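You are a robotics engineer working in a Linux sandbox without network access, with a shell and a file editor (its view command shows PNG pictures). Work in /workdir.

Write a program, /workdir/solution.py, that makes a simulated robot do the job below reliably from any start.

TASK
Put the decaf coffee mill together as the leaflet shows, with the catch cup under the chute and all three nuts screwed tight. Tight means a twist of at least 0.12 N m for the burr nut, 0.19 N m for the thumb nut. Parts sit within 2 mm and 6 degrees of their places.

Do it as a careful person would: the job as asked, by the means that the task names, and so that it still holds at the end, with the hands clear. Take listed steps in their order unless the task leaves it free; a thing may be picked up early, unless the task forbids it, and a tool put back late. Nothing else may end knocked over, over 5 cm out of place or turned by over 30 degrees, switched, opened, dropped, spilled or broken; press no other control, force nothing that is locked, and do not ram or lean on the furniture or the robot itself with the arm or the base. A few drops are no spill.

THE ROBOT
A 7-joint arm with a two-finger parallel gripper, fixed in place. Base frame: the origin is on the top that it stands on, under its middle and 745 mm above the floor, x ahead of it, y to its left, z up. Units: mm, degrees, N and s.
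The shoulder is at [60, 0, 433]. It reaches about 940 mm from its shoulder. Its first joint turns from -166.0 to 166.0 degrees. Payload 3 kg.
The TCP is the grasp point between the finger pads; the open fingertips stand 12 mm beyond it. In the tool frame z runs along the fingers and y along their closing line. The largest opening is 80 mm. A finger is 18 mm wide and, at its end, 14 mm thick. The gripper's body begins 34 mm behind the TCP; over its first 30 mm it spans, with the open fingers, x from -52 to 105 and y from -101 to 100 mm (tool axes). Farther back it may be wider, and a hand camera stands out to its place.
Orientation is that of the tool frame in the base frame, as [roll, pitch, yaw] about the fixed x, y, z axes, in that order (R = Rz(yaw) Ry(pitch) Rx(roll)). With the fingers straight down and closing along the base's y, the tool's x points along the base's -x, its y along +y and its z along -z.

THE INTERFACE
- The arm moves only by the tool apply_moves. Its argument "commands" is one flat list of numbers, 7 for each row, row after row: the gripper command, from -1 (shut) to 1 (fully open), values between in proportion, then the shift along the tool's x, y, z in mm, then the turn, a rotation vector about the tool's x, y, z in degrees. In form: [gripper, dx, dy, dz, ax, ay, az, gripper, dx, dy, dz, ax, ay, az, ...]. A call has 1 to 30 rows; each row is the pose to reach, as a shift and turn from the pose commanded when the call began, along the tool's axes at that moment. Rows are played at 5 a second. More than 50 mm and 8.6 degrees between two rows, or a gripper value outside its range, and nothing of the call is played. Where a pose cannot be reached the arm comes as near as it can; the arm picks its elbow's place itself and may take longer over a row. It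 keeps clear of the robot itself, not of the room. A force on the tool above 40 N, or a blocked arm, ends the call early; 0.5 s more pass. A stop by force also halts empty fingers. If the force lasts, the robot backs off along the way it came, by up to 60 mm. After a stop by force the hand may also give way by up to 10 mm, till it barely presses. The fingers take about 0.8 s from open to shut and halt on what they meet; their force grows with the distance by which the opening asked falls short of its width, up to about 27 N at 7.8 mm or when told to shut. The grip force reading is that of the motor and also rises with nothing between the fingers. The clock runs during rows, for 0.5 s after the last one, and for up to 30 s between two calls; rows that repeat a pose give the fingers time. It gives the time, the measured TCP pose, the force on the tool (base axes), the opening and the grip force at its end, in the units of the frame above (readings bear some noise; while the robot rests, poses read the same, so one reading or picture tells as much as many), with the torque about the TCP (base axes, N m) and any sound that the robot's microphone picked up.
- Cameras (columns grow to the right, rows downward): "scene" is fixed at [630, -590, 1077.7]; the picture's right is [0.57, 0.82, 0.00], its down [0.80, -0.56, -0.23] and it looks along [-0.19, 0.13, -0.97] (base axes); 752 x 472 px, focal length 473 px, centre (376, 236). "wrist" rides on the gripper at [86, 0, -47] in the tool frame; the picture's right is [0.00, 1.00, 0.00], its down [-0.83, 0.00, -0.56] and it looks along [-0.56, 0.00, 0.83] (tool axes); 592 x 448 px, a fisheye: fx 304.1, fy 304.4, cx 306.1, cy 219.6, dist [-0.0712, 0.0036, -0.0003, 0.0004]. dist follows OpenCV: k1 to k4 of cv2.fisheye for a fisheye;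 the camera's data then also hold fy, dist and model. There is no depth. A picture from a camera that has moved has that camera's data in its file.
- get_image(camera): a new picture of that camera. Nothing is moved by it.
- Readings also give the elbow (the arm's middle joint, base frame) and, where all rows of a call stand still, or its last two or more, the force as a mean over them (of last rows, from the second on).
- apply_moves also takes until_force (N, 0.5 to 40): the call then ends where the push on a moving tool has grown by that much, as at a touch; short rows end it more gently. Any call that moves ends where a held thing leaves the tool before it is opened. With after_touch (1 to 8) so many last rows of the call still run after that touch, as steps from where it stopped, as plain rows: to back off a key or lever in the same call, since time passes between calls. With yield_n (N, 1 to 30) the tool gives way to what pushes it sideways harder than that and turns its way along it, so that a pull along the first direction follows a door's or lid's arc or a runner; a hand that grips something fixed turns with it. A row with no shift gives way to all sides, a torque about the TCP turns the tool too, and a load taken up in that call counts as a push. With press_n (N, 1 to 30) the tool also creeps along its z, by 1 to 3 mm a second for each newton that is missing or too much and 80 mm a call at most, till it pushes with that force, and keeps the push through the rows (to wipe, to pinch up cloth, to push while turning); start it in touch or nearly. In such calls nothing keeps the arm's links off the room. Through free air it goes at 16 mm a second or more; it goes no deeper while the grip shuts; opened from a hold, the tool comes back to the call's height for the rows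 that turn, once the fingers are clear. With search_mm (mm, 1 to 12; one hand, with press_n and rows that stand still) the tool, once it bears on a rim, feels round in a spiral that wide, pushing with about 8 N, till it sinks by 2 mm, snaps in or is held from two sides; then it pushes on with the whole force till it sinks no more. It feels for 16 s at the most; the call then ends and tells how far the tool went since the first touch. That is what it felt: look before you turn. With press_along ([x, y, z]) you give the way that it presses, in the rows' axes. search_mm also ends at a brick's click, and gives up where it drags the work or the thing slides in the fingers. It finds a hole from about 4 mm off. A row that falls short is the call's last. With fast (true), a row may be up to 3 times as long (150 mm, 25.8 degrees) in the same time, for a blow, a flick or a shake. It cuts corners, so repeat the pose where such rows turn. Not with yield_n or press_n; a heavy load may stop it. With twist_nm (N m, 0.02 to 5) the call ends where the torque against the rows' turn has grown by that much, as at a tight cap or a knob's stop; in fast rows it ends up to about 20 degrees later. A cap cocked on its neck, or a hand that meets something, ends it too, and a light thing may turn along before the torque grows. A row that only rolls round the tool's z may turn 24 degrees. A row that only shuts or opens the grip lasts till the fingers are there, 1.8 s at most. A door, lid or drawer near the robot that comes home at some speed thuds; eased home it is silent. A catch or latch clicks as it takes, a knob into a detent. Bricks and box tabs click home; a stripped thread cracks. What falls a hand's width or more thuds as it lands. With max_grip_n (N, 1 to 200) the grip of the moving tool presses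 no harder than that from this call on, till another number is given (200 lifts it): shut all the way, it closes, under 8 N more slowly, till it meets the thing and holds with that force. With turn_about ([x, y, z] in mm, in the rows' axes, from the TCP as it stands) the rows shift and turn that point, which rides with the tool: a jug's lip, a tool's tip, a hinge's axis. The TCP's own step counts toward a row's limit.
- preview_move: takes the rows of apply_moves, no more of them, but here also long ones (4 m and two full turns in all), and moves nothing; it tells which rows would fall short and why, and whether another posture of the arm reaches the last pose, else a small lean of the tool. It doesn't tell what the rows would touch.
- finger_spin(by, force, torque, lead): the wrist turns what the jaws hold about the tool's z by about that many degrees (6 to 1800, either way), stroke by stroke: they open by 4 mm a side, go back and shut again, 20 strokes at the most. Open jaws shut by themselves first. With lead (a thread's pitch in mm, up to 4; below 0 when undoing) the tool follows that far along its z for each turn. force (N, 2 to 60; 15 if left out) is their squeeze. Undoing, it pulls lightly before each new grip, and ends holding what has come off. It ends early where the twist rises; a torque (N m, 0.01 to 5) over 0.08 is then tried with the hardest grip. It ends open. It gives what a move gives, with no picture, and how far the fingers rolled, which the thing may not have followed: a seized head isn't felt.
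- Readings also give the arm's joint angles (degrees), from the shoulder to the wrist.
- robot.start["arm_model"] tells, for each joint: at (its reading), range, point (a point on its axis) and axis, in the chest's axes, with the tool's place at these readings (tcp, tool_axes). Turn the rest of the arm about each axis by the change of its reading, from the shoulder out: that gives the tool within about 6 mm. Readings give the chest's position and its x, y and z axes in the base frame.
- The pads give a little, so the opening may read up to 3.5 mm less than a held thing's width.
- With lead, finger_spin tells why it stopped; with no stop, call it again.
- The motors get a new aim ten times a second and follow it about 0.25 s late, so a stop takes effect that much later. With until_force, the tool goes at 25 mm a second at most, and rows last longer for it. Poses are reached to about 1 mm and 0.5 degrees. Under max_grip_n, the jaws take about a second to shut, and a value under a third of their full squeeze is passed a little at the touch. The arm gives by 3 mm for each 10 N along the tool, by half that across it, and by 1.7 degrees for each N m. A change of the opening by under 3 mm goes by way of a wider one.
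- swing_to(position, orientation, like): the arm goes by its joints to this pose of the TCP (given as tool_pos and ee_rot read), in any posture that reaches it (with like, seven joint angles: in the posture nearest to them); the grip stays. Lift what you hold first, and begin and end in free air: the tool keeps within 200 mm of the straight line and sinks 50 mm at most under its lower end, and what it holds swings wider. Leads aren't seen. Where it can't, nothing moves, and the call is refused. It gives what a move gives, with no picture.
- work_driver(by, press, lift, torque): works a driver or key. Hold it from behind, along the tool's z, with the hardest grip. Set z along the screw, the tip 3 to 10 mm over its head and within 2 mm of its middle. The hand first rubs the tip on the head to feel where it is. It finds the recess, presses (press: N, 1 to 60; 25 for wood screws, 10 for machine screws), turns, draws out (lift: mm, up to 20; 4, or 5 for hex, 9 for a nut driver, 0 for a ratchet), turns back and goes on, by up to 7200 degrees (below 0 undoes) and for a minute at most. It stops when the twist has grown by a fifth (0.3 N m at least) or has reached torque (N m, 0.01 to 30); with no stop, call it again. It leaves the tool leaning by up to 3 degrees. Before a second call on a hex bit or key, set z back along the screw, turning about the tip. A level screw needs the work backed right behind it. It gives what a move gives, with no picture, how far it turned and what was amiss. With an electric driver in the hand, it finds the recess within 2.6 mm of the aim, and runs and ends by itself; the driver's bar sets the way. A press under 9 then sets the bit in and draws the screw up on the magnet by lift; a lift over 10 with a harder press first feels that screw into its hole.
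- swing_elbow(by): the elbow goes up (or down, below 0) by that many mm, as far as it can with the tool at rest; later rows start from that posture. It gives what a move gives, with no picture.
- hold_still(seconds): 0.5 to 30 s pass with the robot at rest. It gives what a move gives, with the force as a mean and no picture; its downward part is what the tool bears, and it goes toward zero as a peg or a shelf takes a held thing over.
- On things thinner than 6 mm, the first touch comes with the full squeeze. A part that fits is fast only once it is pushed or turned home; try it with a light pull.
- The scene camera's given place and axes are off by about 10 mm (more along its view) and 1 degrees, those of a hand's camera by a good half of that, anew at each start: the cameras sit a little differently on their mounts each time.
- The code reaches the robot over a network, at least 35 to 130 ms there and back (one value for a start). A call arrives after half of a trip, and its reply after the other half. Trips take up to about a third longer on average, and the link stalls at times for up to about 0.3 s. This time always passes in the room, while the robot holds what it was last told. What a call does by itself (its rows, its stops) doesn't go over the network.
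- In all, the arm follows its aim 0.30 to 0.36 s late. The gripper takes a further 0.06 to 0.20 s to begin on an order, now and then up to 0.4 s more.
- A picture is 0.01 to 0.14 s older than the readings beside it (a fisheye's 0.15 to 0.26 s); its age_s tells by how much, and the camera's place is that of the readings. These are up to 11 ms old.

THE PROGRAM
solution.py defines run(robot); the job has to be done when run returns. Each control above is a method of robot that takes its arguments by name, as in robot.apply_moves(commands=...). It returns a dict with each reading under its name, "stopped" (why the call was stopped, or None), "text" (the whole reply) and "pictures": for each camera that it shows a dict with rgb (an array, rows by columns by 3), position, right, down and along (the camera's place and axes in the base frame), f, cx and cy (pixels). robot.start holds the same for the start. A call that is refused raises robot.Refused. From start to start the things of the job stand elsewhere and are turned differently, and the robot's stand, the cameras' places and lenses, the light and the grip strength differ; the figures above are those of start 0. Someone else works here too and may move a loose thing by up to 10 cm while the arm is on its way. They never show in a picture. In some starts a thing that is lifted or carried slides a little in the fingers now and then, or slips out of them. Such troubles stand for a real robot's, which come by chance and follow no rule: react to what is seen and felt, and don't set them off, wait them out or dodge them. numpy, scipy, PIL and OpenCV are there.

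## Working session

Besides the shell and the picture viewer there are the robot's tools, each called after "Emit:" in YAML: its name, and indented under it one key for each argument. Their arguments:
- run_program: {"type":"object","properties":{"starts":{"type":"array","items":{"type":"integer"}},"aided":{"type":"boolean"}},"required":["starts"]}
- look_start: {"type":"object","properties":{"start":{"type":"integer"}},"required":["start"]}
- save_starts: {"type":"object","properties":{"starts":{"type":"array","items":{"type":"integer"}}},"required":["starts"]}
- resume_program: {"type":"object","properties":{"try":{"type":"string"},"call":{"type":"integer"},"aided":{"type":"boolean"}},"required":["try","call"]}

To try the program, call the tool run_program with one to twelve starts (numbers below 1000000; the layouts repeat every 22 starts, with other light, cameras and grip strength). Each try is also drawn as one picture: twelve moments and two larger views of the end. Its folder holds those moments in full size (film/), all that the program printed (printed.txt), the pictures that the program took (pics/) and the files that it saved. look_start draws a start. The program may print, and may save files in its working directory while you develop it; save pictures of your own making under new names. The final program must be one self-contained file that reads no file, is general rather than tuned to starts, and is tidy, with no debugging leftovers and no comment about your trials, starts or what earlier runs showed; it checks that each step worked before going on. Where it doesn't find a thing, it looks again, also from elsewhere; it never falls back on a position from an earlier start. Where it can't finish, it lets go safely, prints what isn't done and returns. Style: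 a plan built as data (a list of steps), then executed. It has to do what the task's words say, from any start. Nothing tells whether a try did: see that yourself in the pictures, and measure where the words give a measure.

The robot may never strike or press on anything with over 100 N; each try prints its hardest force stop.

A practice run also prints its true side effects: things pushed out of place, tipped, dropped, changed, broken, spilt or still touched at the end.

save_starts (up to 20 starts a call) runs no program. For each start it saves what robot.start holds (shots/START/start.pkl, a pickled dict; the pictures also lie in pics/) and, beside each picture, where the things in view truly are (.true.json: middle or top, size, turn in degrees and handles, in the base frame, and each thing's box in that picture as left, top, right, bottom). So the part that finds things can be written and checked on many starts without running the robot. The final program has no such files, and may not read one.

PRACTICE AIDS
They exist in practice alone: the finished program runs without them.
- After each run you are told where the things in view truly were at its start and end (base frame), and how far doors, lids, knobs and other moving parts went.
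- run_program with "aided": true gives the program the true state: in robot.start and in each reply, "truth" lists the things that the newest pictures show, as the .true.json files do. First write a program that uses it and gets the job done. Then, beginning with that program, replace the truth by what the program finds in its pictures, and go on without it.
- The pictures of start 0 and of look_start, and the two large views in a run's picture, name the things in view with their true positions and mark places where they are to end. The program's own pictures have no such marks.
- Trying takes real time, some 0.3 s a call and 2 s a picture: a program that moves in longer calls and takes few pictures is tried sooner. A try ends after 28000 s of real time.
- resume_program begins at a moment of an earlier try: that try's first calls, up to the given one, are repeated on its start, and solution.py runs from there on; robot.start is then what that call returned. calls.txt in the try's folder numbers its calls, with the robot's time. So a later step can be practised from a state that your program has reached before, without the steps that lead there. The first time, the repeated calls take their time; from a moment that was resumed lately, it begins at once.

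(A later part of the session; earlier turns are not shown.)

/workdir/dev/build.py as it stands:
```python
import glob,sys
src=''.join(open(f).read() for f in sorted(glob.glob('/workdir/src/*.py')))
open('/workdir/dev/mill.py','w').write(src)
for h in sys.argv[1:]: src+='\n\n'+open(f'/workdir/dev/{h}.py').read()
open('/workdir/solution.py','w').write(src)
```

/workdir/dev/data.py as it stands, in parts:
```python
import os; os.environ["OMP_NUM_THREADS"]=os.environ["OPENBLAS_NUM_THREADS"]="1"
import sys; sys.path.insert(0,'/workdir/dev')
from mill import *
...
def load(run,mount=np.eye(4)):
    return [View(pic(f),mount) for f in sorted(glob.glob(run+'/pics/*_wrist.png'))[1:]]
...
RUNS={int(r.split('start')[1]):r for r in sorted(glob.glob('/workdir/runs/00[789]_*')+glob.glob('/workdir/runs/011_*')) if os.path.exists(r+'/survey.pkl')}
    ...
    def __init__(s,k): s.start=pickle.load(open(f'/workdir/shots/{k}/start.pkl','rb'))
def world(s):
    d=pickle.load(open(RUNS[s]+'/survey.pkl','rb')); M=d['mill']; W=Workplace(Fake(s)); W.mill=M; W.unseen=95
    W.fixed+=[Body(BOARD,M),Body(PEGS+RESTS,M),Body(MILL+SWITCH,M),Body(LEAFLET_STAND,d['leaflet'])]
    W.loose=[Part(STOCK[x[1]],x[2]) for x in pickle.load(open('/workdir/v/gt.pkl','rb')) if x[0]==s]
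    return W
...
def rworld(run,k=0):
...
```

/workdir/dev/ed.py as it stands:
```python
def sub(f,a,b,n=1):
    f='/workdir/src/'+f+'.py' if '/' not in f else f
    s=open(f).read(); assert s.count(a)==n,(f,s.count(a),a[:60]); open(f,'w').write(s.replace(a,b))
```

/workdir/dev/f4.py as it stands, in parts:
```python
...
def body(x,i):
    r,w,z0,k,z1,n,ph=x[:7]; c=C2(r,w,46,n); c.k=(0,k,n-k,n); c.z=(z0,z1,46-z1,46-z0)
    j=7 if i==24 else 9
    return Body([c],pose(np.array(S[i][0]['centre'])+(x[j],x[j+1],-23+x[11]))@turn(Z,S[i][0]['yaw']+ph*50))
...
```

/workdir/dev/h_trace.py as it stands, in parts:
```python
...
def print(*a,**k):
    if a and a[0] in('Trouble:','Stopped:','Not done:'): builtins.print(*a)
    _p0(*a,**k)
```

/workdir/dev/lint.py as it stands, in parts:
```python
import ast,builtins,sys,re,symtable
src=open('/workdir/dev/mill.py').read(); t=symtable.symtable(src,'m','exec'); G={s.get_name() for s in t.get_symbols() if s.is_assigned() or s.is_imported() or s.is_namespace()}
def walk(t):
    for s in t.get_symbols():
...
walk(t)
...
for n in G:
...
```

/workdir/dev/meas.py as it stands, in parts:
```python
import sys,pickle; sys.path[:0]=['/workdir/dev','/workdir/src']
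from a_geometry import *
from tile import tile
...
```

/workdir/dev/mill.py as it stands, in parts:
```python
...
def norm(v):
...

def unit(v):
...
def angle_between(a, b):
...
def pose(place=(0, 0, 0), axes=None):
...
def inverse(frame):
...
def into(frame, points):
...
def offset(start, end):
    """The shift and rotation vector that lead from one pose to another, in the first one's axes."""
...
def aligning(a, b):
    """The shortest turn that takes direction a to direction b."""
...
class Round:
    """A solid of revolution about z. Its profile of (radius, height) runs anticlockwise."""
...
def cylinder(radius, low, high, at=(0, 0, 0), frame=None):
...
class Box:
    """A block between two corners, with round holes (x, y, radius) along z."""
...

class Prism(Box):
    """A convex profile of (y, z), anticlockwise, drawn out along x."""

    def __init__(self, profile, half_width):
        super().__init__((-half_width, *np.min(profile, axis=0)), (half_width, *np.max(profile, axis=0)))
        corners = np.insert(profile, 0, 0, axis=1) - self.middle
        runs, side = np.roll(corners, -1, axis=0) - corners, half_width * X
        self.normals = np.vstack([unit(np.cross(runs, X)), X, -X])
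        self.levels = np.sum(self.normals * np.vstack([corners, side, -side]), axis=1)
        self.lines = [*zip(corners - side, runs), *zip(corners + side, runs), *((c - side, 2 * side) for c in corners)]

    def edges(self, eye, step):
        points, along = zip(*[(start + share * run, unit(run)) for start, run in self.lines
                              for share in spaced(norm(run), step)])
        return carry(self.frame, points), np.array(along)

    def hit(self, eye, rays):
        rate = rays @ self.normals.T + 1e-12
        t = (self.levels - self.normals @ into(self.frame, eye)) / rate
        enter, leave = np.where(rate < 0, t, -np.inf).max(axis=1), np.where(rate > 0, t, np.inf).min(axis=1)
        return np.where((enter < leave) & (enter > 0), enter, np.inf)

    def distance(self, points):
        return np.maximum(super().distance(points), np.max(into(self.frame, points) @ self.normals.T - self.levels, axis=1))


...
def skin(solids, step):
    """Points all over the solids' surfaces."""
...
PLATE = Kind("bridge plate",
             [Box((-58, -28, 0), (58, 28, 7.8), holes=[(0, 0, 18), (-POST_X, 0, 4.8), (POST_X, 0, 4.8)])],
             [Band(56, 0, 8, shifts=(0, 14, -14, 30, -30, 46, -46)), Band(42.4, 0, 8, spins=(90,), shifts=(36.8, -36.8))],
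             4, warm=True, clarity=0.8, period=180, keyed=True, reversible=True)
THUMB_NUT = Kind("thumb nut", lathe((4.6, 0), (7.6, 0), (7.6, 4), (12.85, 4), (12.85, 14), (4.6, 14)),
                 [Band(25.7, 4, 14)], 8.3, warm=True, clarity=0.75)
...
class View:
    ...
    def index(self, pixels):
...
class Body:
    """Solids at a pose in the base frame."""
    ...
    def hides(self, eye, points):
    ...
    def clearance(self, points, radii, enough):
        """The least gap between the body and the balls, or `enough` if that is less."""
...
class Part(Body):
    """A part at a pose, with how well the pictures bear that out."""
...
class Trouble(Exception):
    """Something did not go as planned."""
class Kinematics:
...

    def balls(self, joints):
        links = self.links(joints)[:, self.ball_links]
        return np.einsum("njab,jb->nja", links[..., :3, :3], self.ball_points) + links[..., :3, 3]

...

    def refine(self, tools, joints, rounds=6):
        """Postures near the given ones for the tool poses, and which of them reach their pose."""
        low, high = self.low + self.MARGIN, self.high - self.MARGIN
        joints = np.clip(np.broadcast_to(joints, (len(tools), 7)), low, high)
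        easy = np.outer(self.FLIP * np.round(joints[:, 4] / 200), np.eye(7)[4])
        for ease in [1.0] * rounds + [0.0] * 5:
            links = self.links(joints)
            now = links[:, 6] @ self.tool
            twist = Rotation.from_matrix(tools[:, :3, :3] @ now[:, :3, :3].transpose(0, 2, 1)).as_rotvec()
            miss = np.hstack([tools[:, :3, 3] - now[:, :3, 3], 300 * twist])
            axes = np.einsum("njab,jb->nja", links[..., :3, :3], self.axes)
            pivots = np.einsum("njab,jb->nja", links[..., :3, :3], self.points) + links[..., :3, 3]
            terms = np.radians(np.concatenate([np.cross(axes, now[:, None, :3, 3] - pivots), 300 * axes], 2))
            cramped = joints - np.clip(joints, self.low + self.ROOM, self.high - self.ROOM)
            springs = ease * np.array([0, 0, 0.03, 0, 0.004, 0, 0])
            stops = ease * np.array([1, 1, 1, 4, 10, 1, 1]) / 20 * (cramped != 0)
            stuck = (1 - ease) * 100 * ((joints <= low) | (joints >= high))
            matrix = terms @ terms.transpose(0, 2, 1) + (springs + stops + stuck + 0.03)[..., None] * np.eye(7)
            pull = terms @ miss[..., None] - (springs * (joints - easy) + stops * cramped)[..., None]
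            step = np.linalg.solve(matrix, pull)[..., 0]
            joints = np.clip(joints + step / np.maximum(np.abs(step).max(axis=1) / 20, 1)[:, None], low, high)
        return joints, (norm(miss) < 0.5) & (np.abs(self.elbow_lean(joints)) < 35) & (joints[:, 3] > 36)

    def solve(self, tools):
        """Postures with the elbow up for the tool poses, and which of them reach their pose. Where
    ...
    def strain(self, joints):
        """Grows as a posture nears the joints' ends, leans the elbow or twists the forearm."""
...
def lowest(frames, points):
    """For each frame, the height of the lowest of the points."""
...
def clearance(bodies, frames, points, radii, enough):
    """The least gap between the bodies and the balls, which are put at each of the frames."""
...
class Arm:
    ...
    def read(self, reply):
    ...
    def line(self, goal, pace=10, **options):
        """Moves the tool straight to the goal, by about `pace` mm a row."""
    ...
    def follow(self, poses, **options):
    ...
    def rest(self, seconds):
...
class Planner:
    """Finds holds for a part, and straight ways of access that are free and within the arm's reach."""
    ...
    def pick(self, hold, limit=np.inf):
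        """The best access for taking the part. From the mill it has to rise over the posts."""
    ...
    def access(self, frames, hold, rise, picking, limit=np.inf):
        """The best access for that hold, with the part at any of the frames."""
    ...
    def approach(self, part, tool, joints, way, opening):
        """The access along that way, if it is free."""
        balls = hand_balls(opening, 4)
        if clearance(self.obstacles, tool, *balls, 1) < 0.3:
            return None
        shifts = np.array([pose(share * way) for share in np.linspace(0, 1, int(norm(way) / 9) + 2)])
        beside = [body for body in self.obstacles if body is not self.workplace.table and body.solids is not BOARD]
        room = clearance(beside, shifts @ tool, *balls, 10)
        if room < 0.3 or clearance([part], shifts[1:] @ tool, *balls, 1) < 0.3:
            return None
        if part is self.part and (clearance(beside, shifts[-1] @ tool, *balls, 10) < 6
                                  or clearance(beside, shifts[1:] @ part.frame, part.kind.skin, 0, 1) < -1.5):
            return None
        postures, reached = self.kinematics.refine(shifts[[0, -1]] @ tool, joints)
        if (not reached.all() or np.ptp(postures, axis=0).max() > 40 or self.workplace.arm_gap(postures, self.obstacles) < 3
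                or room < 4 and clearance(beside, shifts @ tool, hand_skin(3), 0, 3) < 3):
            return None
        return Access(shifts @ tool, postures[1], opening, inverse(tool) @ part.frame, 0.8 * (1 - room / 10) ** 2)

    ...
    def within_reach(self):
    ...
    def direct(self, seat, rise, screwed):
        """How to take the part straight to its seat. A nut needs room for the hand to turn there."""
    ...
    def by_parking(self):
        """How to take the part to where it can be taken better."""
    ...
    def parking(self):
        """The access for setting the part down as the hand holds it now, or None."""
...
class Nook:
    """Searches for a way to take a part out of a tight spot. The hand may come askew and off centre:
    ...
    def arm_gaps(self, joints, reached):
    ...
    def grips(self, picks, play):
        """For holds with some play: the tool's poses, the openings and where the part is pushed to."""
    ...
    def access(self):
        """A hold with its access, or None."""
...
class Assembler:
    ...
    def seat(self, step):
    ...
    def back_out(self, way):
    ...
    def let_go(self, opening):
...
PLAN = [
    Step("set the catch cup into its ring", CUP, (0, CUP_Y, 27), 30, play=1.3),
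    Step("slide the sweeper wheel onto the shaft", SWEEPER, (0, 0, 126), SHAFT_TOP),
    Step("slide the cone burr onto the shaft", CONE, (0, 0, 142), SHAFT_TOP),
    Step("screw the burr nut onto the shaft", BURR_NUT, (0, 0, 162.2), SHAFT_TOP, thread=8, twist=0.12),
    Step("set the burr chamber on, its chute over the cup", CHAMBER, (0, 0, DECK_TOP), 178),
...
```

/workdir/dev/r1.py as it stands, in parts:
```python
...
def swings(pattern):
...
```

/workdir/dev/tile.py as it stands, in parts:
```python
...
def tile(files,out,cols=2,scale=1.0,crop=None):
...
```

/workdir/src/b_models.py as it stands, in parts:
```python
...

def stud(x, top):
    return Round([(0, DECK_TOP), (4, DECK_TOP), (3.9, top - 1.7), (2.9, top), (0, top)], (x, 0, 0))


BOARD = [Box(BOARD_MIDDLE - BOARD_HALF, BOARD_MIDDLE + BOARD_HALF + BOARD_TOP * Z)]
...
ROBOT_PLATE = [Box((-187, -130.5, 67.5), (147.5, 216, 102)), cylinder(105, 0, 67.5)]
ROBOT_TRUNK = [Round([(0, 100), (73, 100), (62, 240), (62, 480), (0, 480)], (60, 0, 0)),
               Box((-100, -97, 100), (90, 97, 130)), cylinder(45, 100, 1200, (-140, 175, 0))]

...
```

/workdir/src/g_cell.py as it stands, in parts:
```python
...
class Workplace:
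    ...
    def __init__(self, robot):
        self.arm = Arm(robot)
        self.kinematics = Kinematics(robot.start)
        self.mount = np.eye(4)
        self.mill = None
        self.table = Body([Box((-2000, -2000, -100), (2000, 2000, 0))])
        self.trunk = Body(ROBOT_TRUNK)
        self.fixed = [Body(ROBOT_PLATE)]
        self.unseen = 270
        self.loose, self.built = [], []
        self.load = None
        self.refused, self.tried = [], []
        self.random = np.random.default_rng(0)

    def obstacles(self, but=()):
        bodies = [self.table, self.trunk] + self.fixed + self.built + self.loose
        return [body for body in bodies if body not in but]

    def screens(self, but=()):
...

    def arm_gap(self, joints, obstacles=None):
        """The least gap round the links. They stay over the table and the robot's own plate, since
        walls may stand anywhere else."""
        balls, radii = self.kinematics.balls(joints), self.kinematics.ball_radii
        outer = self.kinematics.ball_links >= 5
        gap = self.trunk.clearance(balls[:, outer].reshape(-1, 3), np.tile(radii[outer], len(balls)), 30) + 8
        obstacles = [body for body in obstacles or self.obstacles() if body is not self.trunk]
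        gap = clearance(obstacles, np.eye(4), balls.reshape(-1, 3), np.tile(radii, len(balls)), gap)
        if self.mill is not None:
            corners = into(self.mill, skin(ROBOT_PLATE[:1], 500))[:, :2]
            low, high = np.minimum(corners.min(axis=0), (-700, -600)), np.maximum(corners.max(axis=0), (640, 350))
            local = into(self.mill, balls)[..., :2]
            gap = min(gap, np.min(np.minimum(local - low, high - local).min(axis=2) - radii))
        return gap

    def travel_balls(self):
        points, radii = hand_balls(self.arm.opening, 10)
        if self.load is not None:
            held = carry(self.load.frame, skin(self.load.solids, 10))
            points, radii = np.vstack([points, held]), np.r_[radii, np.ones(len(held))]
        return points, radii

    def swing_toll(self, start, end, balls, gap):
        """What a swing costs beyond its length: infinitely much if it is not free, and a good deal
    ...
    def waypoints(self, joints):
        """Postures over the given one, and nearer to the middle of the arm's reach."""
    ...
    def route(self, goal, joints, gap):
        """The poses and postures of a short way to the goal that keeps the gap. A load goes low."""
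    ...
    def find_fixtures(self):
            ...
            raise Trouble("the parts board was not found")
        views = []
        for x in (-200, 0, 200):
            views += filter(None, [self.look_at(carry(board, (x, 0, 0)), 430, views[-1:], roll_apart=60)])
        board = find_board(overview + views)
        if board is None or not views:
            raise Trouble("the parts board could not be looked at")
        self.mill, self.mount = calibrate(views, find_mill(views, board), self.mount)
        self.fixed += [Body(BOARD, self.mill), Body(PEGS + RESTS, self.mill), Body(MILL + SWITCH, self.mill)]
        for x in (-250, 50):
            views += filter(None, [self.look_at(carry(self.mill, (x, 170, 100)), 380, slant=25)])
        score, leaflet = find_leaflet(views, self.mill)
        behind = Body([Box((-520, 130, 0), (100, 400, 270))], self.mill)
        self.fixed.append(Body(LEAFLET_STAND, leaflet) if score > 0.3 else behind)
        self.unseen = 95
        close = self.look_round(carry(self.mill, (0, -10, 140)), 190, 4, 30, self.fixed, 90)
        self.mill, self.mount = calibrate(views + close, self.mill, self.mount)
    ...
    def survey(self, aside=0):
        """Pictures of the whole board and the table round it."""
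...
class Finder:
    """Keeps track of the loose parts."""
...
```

View /workdir/v/a.png

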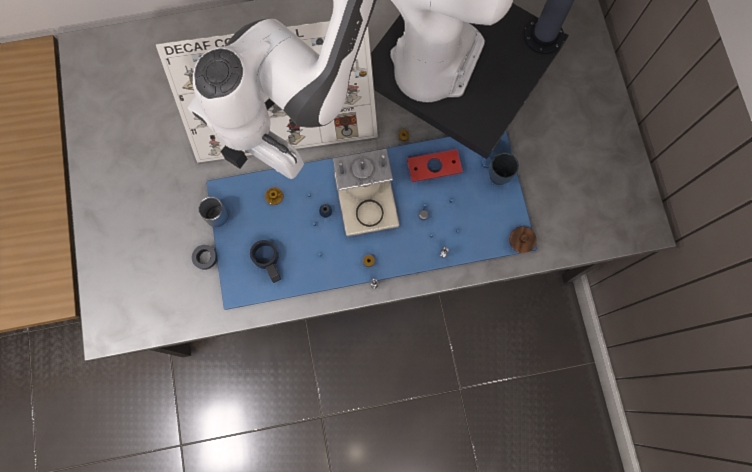

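```bash
cd /workdir; cp -r src /tmp/src_022; cat > /tmp/e1.py <<'E'
import sys; sys.path.insert(0,'/workdir/dev')
from ed import sub
sub('a_geometry','''class Prism(Box):''','''class Hollow(Box):
    """All that lies outside a block."""

    def distance(self, points):
        return np.min(self.half - np.abs(into(self.frame, points)), axis=1)


class Prism(Box):''')
sub('b_models','''ROBOT_TRUNK = [Round([(0, 100), (73, 100), (62, 240), (62, 480), (0, 480)], (60, 0, 0)),
               Box((-100, -97, 100), (90, 97, 130)), cylinder(45, 100, 1200, (-140, 175, 0))]''',
'''ROBOT_MAST = Round([(0, 100), (45, 100), (45, 125), (25, 130), (25, 1200), (0, 1200)], (-158, 172, 0))
ROBOT_TRUNK = [Round([(0, 100), (73, 100), (62, 240), (62, 480), (0, 480)], (60, 0, 0)), ROBOT_MAST,
               Box((-100, -97, 100), (90, 97, 130))]''')
sub('f_arm','''    def balls(self, joints):
        links = self.links(joints)[:, self.ball_links]
''','''    def balls(self, links):
        links = links[:, self.ball_links]
''')
sub('f_arm','''            terms = np.radians(np.concatenate([np.cross(axes, now[:, None, :3, 3] - pivots), 300 * axes], 2))
''','''            lack, relief = self.mast_terms(links, axes, pivots)
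            terms = np.concatenate([np.cross(axes, now[:, None, :3, 3] - pivots), 300 * axes, ease * relief], 2)
            terms = np.radians(terms)
''')
sub('f_arm','''            pull = terms @ miss[..., None] - (springs * (joints - easy) + stops * cramped)[..., None]
''','''            pull = terms @ np.hstack([miss, lack])[..., None] - (springs * (joints - easy) + stops * cramped)[..., None]
''')
sub('f_arm','''    def refine(self, tools, joints, rounds=6):''','''    def mast_terms(self, links, axes, pivots):
        """How much room the forearm lacks at the camera's mast, and how the joints change that."""
        forearm = self.ball_links == 4
        balls = self.balls(links)[:, forearm]
        away = (balls - ROBOT_MAST.middle) * (1, 1, 0)
        lack = np.maximum(self.ball_radii[forearm] + 50 - norm(away), 0)
        relief = np.einsum("njba,nba->njb", np.cross(axes[:, :, None], balls[:, None] - pivots[:, :, None]), unit(away))
        return 0.6 * lack, 0.6 * relief * (lack[:, None] > 0) * (np.arange(7) <= 4)[:, None]

    def refine(self, tools, joints, rounds=6):''')
sub('g_cell','''        self.table = Body([Box((-2000, -2000, -100), (2000, 2000, 0))])
''','''        self.room = Body([Hollow((-2000, -2000, 0), (2000, 2000, 2000))])
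''')
sub('g_cell','[self.table, self.trunk]','[self.room, self.trunk]')
s=open('/workdir/src/g_cell.py').read()
a=s.index('    def arm_gap'); b=s.index('    def travel_balls')
s=s[:a]+'''    def arm_gap(self, joints, obstacles=None):
        """The least gap round the links."""
        balls, radii = self.kinematics.balls(self.kinematics.links(joints)), self.kinematics.ball_radii
        outer = self.kinematics.ball_links >= 4
        gap = self.trunk.clearance(balls[:, outer].reshape(-1, 3), np.tile(radii[outer], len(balls)), 45) - 7
        obstacles = [body for body in obstacles or self.obstacles() if body is not self.trunk]
        return clearance(obstacles, np.eye(4), balls.reshape(-1, 3), np.tile(radii, len(balls)), gap)

'''+s[b:]
open('/workdir/src/g_cell.py','w').write(s)
sub('g_cell','''        self.fixed += [Body(BOARD, self.mill)''','''        corners = np.vstack([into(self.mill, skin(ROBOT_PLATE, 500)), WORKSPACE])
        self.room = Body([Hollow(corners.min(axis=0), corners.max(axis=0))], self.mill)
        self.fixed += [Body(BOARD, self.mill)''')
sub('b_models','''

def stud(x, top):''','''WORKSPACE = [(-750, -650, 0), (650, 450, 2000)]        # beyond it and the robot's own plate, walls may stand


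def stud(x, top):''')
sub('h_grasp','self.workplace.table','self.workplace.room')
E
python3 /tmp/e1.py; grep -n "\.table\b" src/*.py; grep -n "balls(" src/*.py | grep kinem; sed -n 1,14p src/b_models.py | tail -8; python3 dev/build.py
cat > dev/r4.py <<'E'
from data import *
for s in range(22):
    M=pickle.load(open(RUNS[s]+'/survey.pkl','rb'))['mill']
    c=into(M,skin(ROBOT_PLATE,500)); print(s,into(M,(0,0,0))[:2].round().astype(int),c.max(0)[:2].round().astype(int),end=' | ')
E
cd dev; python3 r4.py
```

```text
src/g_cell.py:235:        self.table = None
src/g_cell.py:240:        self.table = find_table(views, self.workplace.mill)
src/g_cell.py:255:        area = (x - half, max(y - half, into(mill, self.table.frame[:3, 3])[1]), 6), (x + half, min(y + half, 300), 96)
src/g_cell.py:257:        places = raised_places(views, mill, area, self.table, [Body(BOARD + PEGS + RESTS + MILL[:2], mill)], covered)
src/g_cell.py:35:        balls, radii = self.kinematics.balls(self.kinematics.links(joints)), self.kinematics.ball_radii
# The mill's frame: the origin is on the table under the shaft, x runs along the board, and the
# cup stands toward -y.
BOARD_TOP, BASE_TOP, DECK_TOP, BOSS_TOP, SHAFT_TOP, POST_TOP = 12, 24, 120, 125, 176, 187
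POST_X, CUP_Y = 44, -72
BOARD_MIDDLE, BOARD_HALF = np.array([0, -70, 0]), np.array([349.5, 149.5, 0])
WORKSPACE = [(-750, -650, 0), (650, 450, 2000)]        # beyond it and the robot's own plate, walls may stand


0 [375 245] [591 432] | 1 [375 245] [660 470] | 2 [275 245] [560 470] | 3 [225 295] [510 519] | 4 [375 295] [660 519] | 5 [324 246] [609 470] | 6 [325 295] [610 520] | 7 [425 245] [612 376] | 8 [225 245] [510 469] | 9 [375 245] [660 470] | 10 [325 296] [610 521] | 11 [374 245] [659 470] | 12 [375 245] [562 375] | 13 [374 245] [590 432] | 14 [425 196] [641 384] | 15 [375 245] [562 375] | 16 [-525  -55] [-268  230] | 17 [426 195] [642 382] | 18 [275 245] [462 376] | 19 [274 296] [559 521] | 20 [375 295] [562 426] | 21 [426 196] [642 384] | 
```

```bash
cd /workdir; cat > /tmp/e2.py <<'E'
import sys; sys.path.insert(0,'/workdir/dev')
from ed import sub
sub('b_models','[(-750, -650, 0), (650, 450, 2000)]','[(-700, -600, 0), (650, 400, 2000)]')
sub('g_cell','''            except Trouble:
                self.refused.append((self.arm.joints, joints))
                return False
            if self.arm.stopped:
                raise Trouble(f"the arm was stopped on its way: {self.arm.stopped}")
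        return True
''','''            except Trouble:
                self.glide(tool, posture)
            if self.arm.stopped:
                raise Trouble(f"the arm was stopped on its way: {self.arm.stopped}")
            if norm(offset(self.arm.tool, tool)) > 5:
                self.refused.append((self.arm.joints, joints))
                return False
        return True

    def glide(self, goal, joints):
        """Goes by rows instead of a swing, if the way is short: the arm then places its elbow itself."""
        count = int(np.abs(joints - self.arm.joints).sum() / 6) + 2
        if count <= 30 and np.abs(joints - self.arm.joints)[:6].max() < 45:
            tools = self.kinematics.tools(np.linspace(self.arm.joints, joints, count))
            self.arm.follow([*tools[1:-1], goal], until_force=8)
        else:
            self.arm.rest(0.5)
''')
sub('g_cell','''                return
        raise Trouble("there is no free way for the arm")
''','''                return
        self.tried += [joints] * 3
        raise Trouble("there is no free way for the arm")

    def failures(self, joints):
        """How much has been tried in vain with postures like these."""
        return sum(norm(joints - tried) < 30 for tried in self.tried)
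''')
sub('g_cell','''            if (any(body.hides(cameras[k, :3, 3], target[None])[0] for body in self.screens(but))
                    or clearance''','''            if (self.failures(joints[k]) > 2
                    or any(body.hides(cameras[k, :3, 3], target[None])[0] for body in self.screens(but))
                    or clearance''')
sub('g_cell','''                if tries == 4:
''','''                if tries == 4 or self.arm.stopped:
''')
sub('h_grasp','sum(norm(joints - tried) < 30 for tried in self.workplace.tried)','self.workplace.failures(joints)')
sub('h_grasp','''            gaps = np.minimum(gaps, self.arm_gaps(*self.workplace.kinematics.solve(self.grips(picks, play)[0])))
''','''            joints, reached = self.workplace.kinematics.solve(self.grips(picks, play)[0])
            gaps = np.minimum(gaps, self.arm_gaps(joints, reached & (self.workplace.failures(joints) < 7)))
''')
sub('g_cell','workplace.mill[:3, 3], 620)','workplace.mill[:3, 3], 590)')
E
python3 /tmp/e2.py; python3 dev/build.py
python3 - <<'E'
s=open('/workdir/dev/data.py').read()
s=s.replace("W.mill=M; W.unseen=95","W.mill=M; W.unseen=95; W.room=room(M)").replace("def world(s):","def room(M):\n    c=np.vstack([into(M,skin(ROBOT_PLATE,500)),WORKSPACE]); return Body([Hollow(c.min(0),c.max(0))],M)\ndef world(s):")
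open('/workdir/dev/data.py','w').write(s)
E
cat > dev/r5.py <<'E'
from data import *
def case(run,k,kind,q,place,frame_z):
    W,F=rworld('/workdir/runs/'+run,k); K=W.kinematics
    p=min([p for p in W.loose if p.kind is kind]+[Part(kind,pose((1e3,0,0)))],key=lambda p:norm(p.middle-place))
    if p in W.loose and norm(p.middle-place)<150: W.loose.remove(p)
    return W,K,p
def why(W,a,b,gap):
    K=W.kinematics; balls=W.travel_balls(); path=np.linspace(a,b,20); T=K.tools(path); P=T[:,:3,3]
    ab=np.minimum(norm((P-P[0])[:,:2]),norm((P-P[-1])[:,:2]))>40
    return dict(dev=norm(P-np.linspace(P[0],P[-1],20)).max().round(),low=lowest(T[ab],balls[0]).min(initial=999).round(),arm=round(W.arm_gap(path[1:])),hand=round(clearance(W.obstacles(),T[1:],*balls,gap)))
def c22():
    W,K,p=case('022_start22',8,PLATE,None,(235,-210,28),0)
    st=PLAN[8]; W.loose.append(p); h,pick,put=Planner(W,p).direct(Part(PLATE,W.mill@pose(st.seat)),st.entry-st.seat[2]+18,False); W.loose.remove(p)
    W.arm.joints,W.arm.tool,W.arm.opening=pick.joints,pick.way[-1],56; W.load=Part(PLATE,pick.held)
    return W,put
def c30():
    W,K,p=case('022_start30',0,THUMB_NUT,None,(178,22,7),0)
    q=np.array([13,37,19,148,155,-27,30.]); T=K.tools(q)[0]
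    W.arm.joints,W.arm.tool,W.arm.opening=q,T,24.8
    f=pose(T[:3,3]+(-5,-3,-19))@aligning(Z,unit(-T[:3,2]+2.5*Z)); W.load=Part(THUMB_NUT,inverse(T)@f)
    return W,Planner(W,Part(THUMB_NUT,f)).parking()
if __name__=='__main__':
  for c in(c22,c30):
    W,put=c(); print(W.arm.joints.round(),put.joints.round(),W.arm_gap(W.arm.joints))
    t=time.time(); r=W.route(put.way[-1],put.joints,22) or W.route(put.way[-1],put.joints,11); print(r and [q.round().astype(int).tolist() for _,q in r],time.time()-t)
    if not r:
        for q in W.waypoints(W.arm.joints)[-17::2]: print(q.round().astype(int).tolist(),*why(W,W.arm.joints,q,22).values(),'|',*why(W,q,put.joints,22).values())
E
cd dev; python3 r5.py; grep -n -B12 "1137.9\]" ../runs/022_start22/log.txt | grep -c swing
```

```text
[ -48.   28.    0.  171.   -0.  -19. -138.] [ -63.    3.   -0.  155.   -0.   22. -153.] 38
None 1.0407860279083252
[-48, -13, 0, 157, 0, 36, -138] 32.0 93.0 38 -4 | 6.0 234.0 38 17
[-48, -39, 0, 164, 0, 55, -138] 50.0 999.0 38 -4 | 19.0 269.0 38 17
[-48, -1, 0, 129, 0, 52, -138] 67.0 80.0 38 -7 | 18.0 235.0 38 17
[-48, 20, 0, 156, 0, -19, -138] 12.0 74.0 38 -7 | 11.0 160.0 38 -2
[-40, 20, 0, 166, 0, -19, -138] 5.0 81.0 38 0 | 17.0 127.0 38 -3
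[-48, 10, 0, 156, 0, -19, -138] 22.0 78.0 38 -7 | 14.0 201.0 38 14
[-30, 10, 0, 166, 0, -19, -138] 17.0 86.0 38 4 | 22.0 172.0 38 2
[-48, -2, 0, 156, 0, -19, -138] 40.0 87.0 38 -4 | 21.0 223.0 38 17
[-18, -2, 0, 166, 0, -19, -138] 40.0 85.0 38 6 | 41.0 205.0 38 17
[ 13.  37.  19. 148. 155. -27.  30.] [   8.   36.    1.  127.    4.   38. -175.] 37.620050825137355
None 3.9813480377197266
[26, -16, 0, 143, -2, 81, -180] 228.0 72.0 8 -6 | 36.0 162.0 38 22
[25, 16, 0, 105, -2, 88, -180] 247.0 52.0 -5 -7 | 30.0 123.0 38 22
[12, 31, 20, 150, 160, -30, 25] 0.0 999.0 38 18 | 130.0 51.0 10 -17
[13, 29, 19, 133, 155, -27, 30] 10.0 92.0 36 -5 | 127.0 68.0 38 22
[21, 29, 19, 143, 155, -27, 30] 4.0 99.0 38 -5 | 128.0 62.0 38 -2
[13, 19, 19, 133, 155, -27, 30] 19.0 98.0 37 -7 | 131.0 73.0 38 22
[31, 19, 19, 143, 155, -27, 30] 14.0 106.0 38 -7 | 139.0 68.0 38 22
[13, 7, 19, 133, 155, -27, 30] 33.0 102.0 38 -6 | 141.0 83.0 38 22
[43, 7, 19, 143, 155, -27, 30] 33.0 108.0 38 -5 | 158.0 79.0 38 22
5
```

```bash
cd /workdir; cat > /tmp/e3.py <<'E'
import sys; sys.path.insert(0,'/workdir/dev')
from ed import sub
sub('g_cell','''        if (norm(places - np.linspace(places[0], places[-1], count)).max() > 130
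                or np.any(lowest(tools[abroad], balls[0]) < self.unseen)
                or places[:, 2].min() < places[[0, -1], 2].min() - 25
                or self.arm_gap(path[1:]) <= 0
''','''        if (np.any(lowest(tools[abroad], balls[0]) < self.unseen) or self.arm_gap(path[1:]) <= 0
''')
sub('g_cell','''    def route(self, goal, joints, gap):
        """The poses and postures of a short way to the goal that keeps the gap. A load goes low."""
        ends = [self.arm.joints, joints]
        nodes = np.vstack(ends + [self.waypoints(posture) for posture in ends + [np.mean(ends, axis=0)]])
        tools = np.array([self.arm.tool, goal, *self.kinematics.tools(nodes[2:])])
        balls = self.travel_balls()
        gaps = [max(clearance(self.obstacles(), tool, *balls, gap + 4) - 4, -2) for tool in tools]
''','''    def spare_gap(self, tool, balls, gap):
        """How much of the gap a swing can be asked to keep if it begins or ends at that pose."""
        return max(clearance(self.obstacles(), tool, *balls, gap + 4) - 4, -2)

    def climb(self, joints, balls, gap):
        """Postures that lead from the given one up into free air, by short swings."""
        kinematics, chain = self.kinematics, [joints]
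        for _ in range(14):
            kept = self.spare_gap(kinematics.tools(chain[-1]), balls, gap)
            trials = kinematics.in_range(chain[-1] + self.random.normal(0, np.linspace(2, 12, 200), (7, 200)).T)
            tools = kinematics.tools(trials)
            costs = 40 * kinematics.strain(trials) - np.minimum(lowest(tools, balls[0]), 320)
            chain += itertools.islice((trials[k] for k in np.argsort(costs)
                                       if self.spare_gap(tools[k], balls, gap) >= gap and self.arm_gap(trials[k]) > 5
                                       and self.swing_toll(chain[-1], trials[k], balls, kept) < np.inf), 1)
        return chain

    def route(self, goal, joints, gap, climbing=False):
        """The poses and postures of a short way to the goal that keeps the gap. A load goes low."""
        ends, balls = [self.arm.joints, joints], self.travel_balls()
        nodes = ends + [self.waypoints(posture) for posture in ends + [np.mean(ends, axis=0)]]
        nodes = np.vstack(nodes + [self.climb(posture, balls, gap) for posture in ends * climbing])
        tools = np.array([self.arm.tool, goal, *self.kinematics.tools(nodes[2:])])
        gaps = [self.spare_gap(tool, balls, gap) for tool in tools]
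''')
sub('g_cell','''        """Goes straight by the joints, with a load in short stages. Tells whether the robot took them."""
        way = np.abs(joints - self.arm.joints) * (0.3, 1, 1, 1, 1, 2, 0.3)
        path = np.linspace(self.arm.joints, joints, 2 + (self.load is not None) * int(way.max() / 25))
''','''        """Goes straight by the joints, in stages that bow little and are short with a load. Tells
        whether the robot took them."""
        places = self.kinematics.tools(np.linspace(self.arm.joints, joints, 20))[:, :3, 3]
        bow = places - np.linspace(places[0], places[-1], 20)
        way = np.abs(joints - self.arm.joints) * (0.3, 1, 1, 1, 1, 2, 0.3)
        halts = max(np.sqrt(max(norm(bow).max() / 110, (places[[0, -1], 2].min() - places[:, 2].min()) / 10)),
                    way.max() / (120 if self.load is None else 25))
        path = np.linspace(self.arm.joints, joints, 2 + int(halts))
''')
sub('g_cell','''            route = self.route(goal, joints, self.TRAVEL_GAP) or self.route(goal, joints, self.TRAVEL_GAP / 2)
''','''            route = next(filter(None, (self.route(goal, joints, *manner) for manner in self.MANNERS)), None)
''')
sub('g_cell','''    TRAVEL_GAP = 22
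''','''    MANNERS = (22, False), (11, False), (11, True), (6, True)        # the gap to keep, and whether to climb
''')
sub('g_cell','climbing=False','climbing')
sub('f_arm','''    def seeds(self''','''    def in_range(self, joints):
        return np.clip(joints, self.low + self.MARGIN, self.high - self.MARGIN)

    def seeds(self''')
sub('f_arm','''        low, high = self.low + self.MARGIN, self.high - self.MARGIN
        joints = np.clip(np.broadcast_to(joints, (len(tools), 7)), low, high)
''','''        joints = self.in_range(np.broadcast_to(joints, (len(tools), 7)))
''')
sub('f_arm','((joints <= low) | (joints >= high))','(np.minimum(joints - self.low, self.high - joints) < self.MARGIN + 1e-6)')
sub('f_arm','joints = np.clip(joints + step / np.maximum(np.abs(step).max(axis=1) / 20, 1)[:, None], low, high)','joints = self.in_range(joints + step / np.maximum(np.abs(step).max(axis=1) / 20, 1)[:, None])')
E
python3 /tmp/e3.py; python3 dev/build.py; cat > dev/r6.py <<'E'
from r5 import *
for c in(c22,c30):
    W,put=c()
    for rep in range(4):
      for m in W.MANNERS:
        t=time.time(); r=W.route(put.way[-1],put.joints,*m)
        if r: print(m,[(T[:3,3].round().astype(int).tolist(),int(angle_between(T[:3,2],-Z)),int(q[4])) for T,q in r],round(time.time()-t,1)); break
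      else: print('none')
E
cd dev; python3 r6.py | sed 's/, /,/g'
```

```text
(11,True) [([291,-195,94],4,-11),([331,-302,256],29,0),([245,-361,212],0,0)] 2.3
(11,True) [([271,-195,93],2,3),([331,-302,256],29,0),([245,-361,212],0,0)] 2.4
(11,True) [([278,-199,108],3,-1),([299,-347,249],18,0),([245,-361,212],0,0)] 1.7
(11,True) [([279,-195,129],4,-23),([299,-347,249],18,0),([245,-361,212],0,0)] 1.9
(11,True) [([192,60,141],27,160),([270,-19,227],14,155),([543,83,117],0,0),([513,78,77],19,4)] 10.7
(11,True) [([205,117,168],8,160),([484,111,230],12,29),([513,78,77],19,4)] 7.2
(11,True) [([216,33,183],18,150),([277,180,178],7,155),([513,115,114],16,79),([513,78,77],19,4)] 11.8
(11,True) [([209,47,177],19,153),([277,180,178],7,155),([513,115,114],16,79),([513,78,77],19,4)] 10.2
```

```bash
cd /workdir; cat > dev/r7.py <<'E'
from data import *
for s in map(int,sys.argv[1:]):
    W=world(s); t=time.time(); out=[]
    seat=lambda st:Part(st.kind,W.mill@pose(st.seat))
    for p in W.loose:
        earlier=list(itertools.takewhile(lambda st:st.kind is not p.kind,PLAN))
        ob=W.obstacles(W.loose)+[seat(st) for st in earlier]
        if not Planner(W,p,ob).within_reach():
            way=Planner(W,p).by_parking(); how='park'
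            if not way: way=Nook(W,p,W.obstacles([p]),3).access(); how='nook3'
            if not way: way=Nook(W,p,W.obstacles(W.loose),0).access(); how='nook0'
            out.append((p.kind.name,p.middle.round().astype(int).tolist(),how,way and way[1].joints.round().astype(int).tolist(),way and round(float(way[1].cost),1)))
        elif p.tilt>20:
            way=Planner(W,p).by_parking()
            out.append((p.kind.name,int(p.tilt),way and way[1].joints.round().astype(int).tolist(),way and round(W.arm_gap(way[1].joints))))
    print(s,out,round(time.time()-t),flush=True)
E
cd dev; (python3 r7.py 0 2 3 5 7 13 1 4 6 9 10 > /tmp/o1 & python3 r7.py 8 15 18 21 16 17 11 12 14 19 20 > /tmp/o2; wait); cat /tmp/o1 /tmp/o2 | sed 's/, /,/g'
```

```text
0 [('sweeper wheel',25,[-45,63,-2,71,-17,65,-65],38),('cone burr',38,[-35,37,3,128,-17,23,-195],38),('thumb nut',[145,-371,7],'nook3',[-54,38,-7,159,33,-23,64],-10.9)] 47
2 [('hopper lid',22,[90,28,-20,153,-17,7,-43],38)] 8
3 [('ring burr',30,[1,66,-2,66,-12,61,-190],38),('spring',89,[44,59,0,86,4,85,3],38)] 7
5 [('catch cup',89,[-23,72,0,56,2,57,22],38),('thumb nut',180,[33,42,0,117,2,51,-178],38)] 13
7 [('sweeper wheel',20,[51,61,-2,75,-13,61,-31],38),('thumb nut',28,[0,30,19,156,6,5,-46],32)] 17
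13 [('cone burr',35,[-25,46,-2,109,-16,58,-14],38),('hopper',76,[35,36,-12,132,-13,47,110],3),('hopper lid',27,[26,28,-8,168,32,-15,78],38)] 46
1 [('ring burr',26,[-25,71,0,58,2,58,17],38)] 12
4 [] 5
6 [('burr nut',180,[31,69,-3,67,-23,94,-22],38),('thumb nut',31,[12,50,-2,101,-14,39,-4],38)] 12
9 [] 7
10 [('thumb nut',24,[22,44,-2,113,-9,36,-19],38)] 10
8 [('bridge plate',[209,124,28],'nook3',[26,32,20,152,136,-1,101],-11.0),('thumb nut',[179,22,7],'nook0',[9,43,22,144,157,-28,36],-1.4)] 84
15 [('sweeper wheel',23,[51,63,-2,72,-15,64,-32],38),('hopper',76,[90,32,23,142,-43,44,113],12),('hopper lid',27,[88,34,0,129,-1,29,-181],38)] 34
18 [('catch cup',20,[27,55,1,85,5,49,23],38),('spring',[-100,265,7],'nook0',[126,45,0,122,-4,62,-5],-5.2),('hopper',75,[118,36,13,127,-43,53,-190],6)] 46
21 [('hopper',75,[22,23,-9,167,-12,20,103],38),('thumb nut',57,[-99,35,5,138,66,38,14],38)] 18
16 [('spring',89,None,None),('hopper',76,[72,74,-2,49,2,87,105],38),('burr nut',[285,472,20],'nook3',[64,41,5,117,-32,40,-200],-9.5),('thumb nut',180,[74,67,-11,71,-30,43,107],6)] 51
17 [('thumb nut',180,[19,33,-5,159,-70,42,13],30)] 10
11 [] 7
12 [('cone burr',26,[43,68,-4,65,13,52,108],38),('thumb nut',52,[60,47,3,104,-17,50,-196],38)] 31
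14 [] 38
19 [('sweeper wheel',23,[21,47,-1,104,-10,51,-15],38),('hopper lid',25,[49,35,0,128,1,28,3],38),('thumb nut',28,[39,40,0,120,-3,38,-4],38)] 12
20 [('ring burr',23,[35,78,0,51,0,33,-159],38)] 7
```

```bash
cd /workdir; cat > /tmp/e4.py <<'E'
import sys; sys.path.insert(0,'/workdir/dev')
from ed import sub
sub('i_hands','''        self.arm, self.finder = self.workplace.arm, Finder(self.workplace)
''','''        self.arm, self.finder = self.workplace.arm, Finder(self.workplace)
        self.lift = None         # the way along which the latest part was lifted
''')
sub('i_hands','''        arm.follow(way[1:], until_force=self.PULL)
''','''        self.lift = way
        arm.follow(way[1:], until_force=self.PULL)
''')
sub('i_hands','''on the board, or else right below."""''','''on the board, or else where it came from or right below."""''')
sub('i_hands','''            start = arm.aim
            arm.line(pose(-start[2, 3] * Z) @ start, until_force=3)
            self.let_go(arm.opening + 8)
            arm.line(start)
''','''            way = self.lift
            if norm(offset(arm.tool, way[-1])) > 5:
                way = np.array([pose(-down * Z) @ arm.aim for down in np.linspace(arm.aim[2, 3], 0, 30)])
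            arm.follow(way[::-1], until_force=3)
            self.let_go(arm.opening + 8)
            self.back_out(way)
''')
E
python3 /tmp/e4.py; python3 dev/build.py h_log h_trace; python3 dev/lint.py | grep -v long | head
```

```text
(no output)
```

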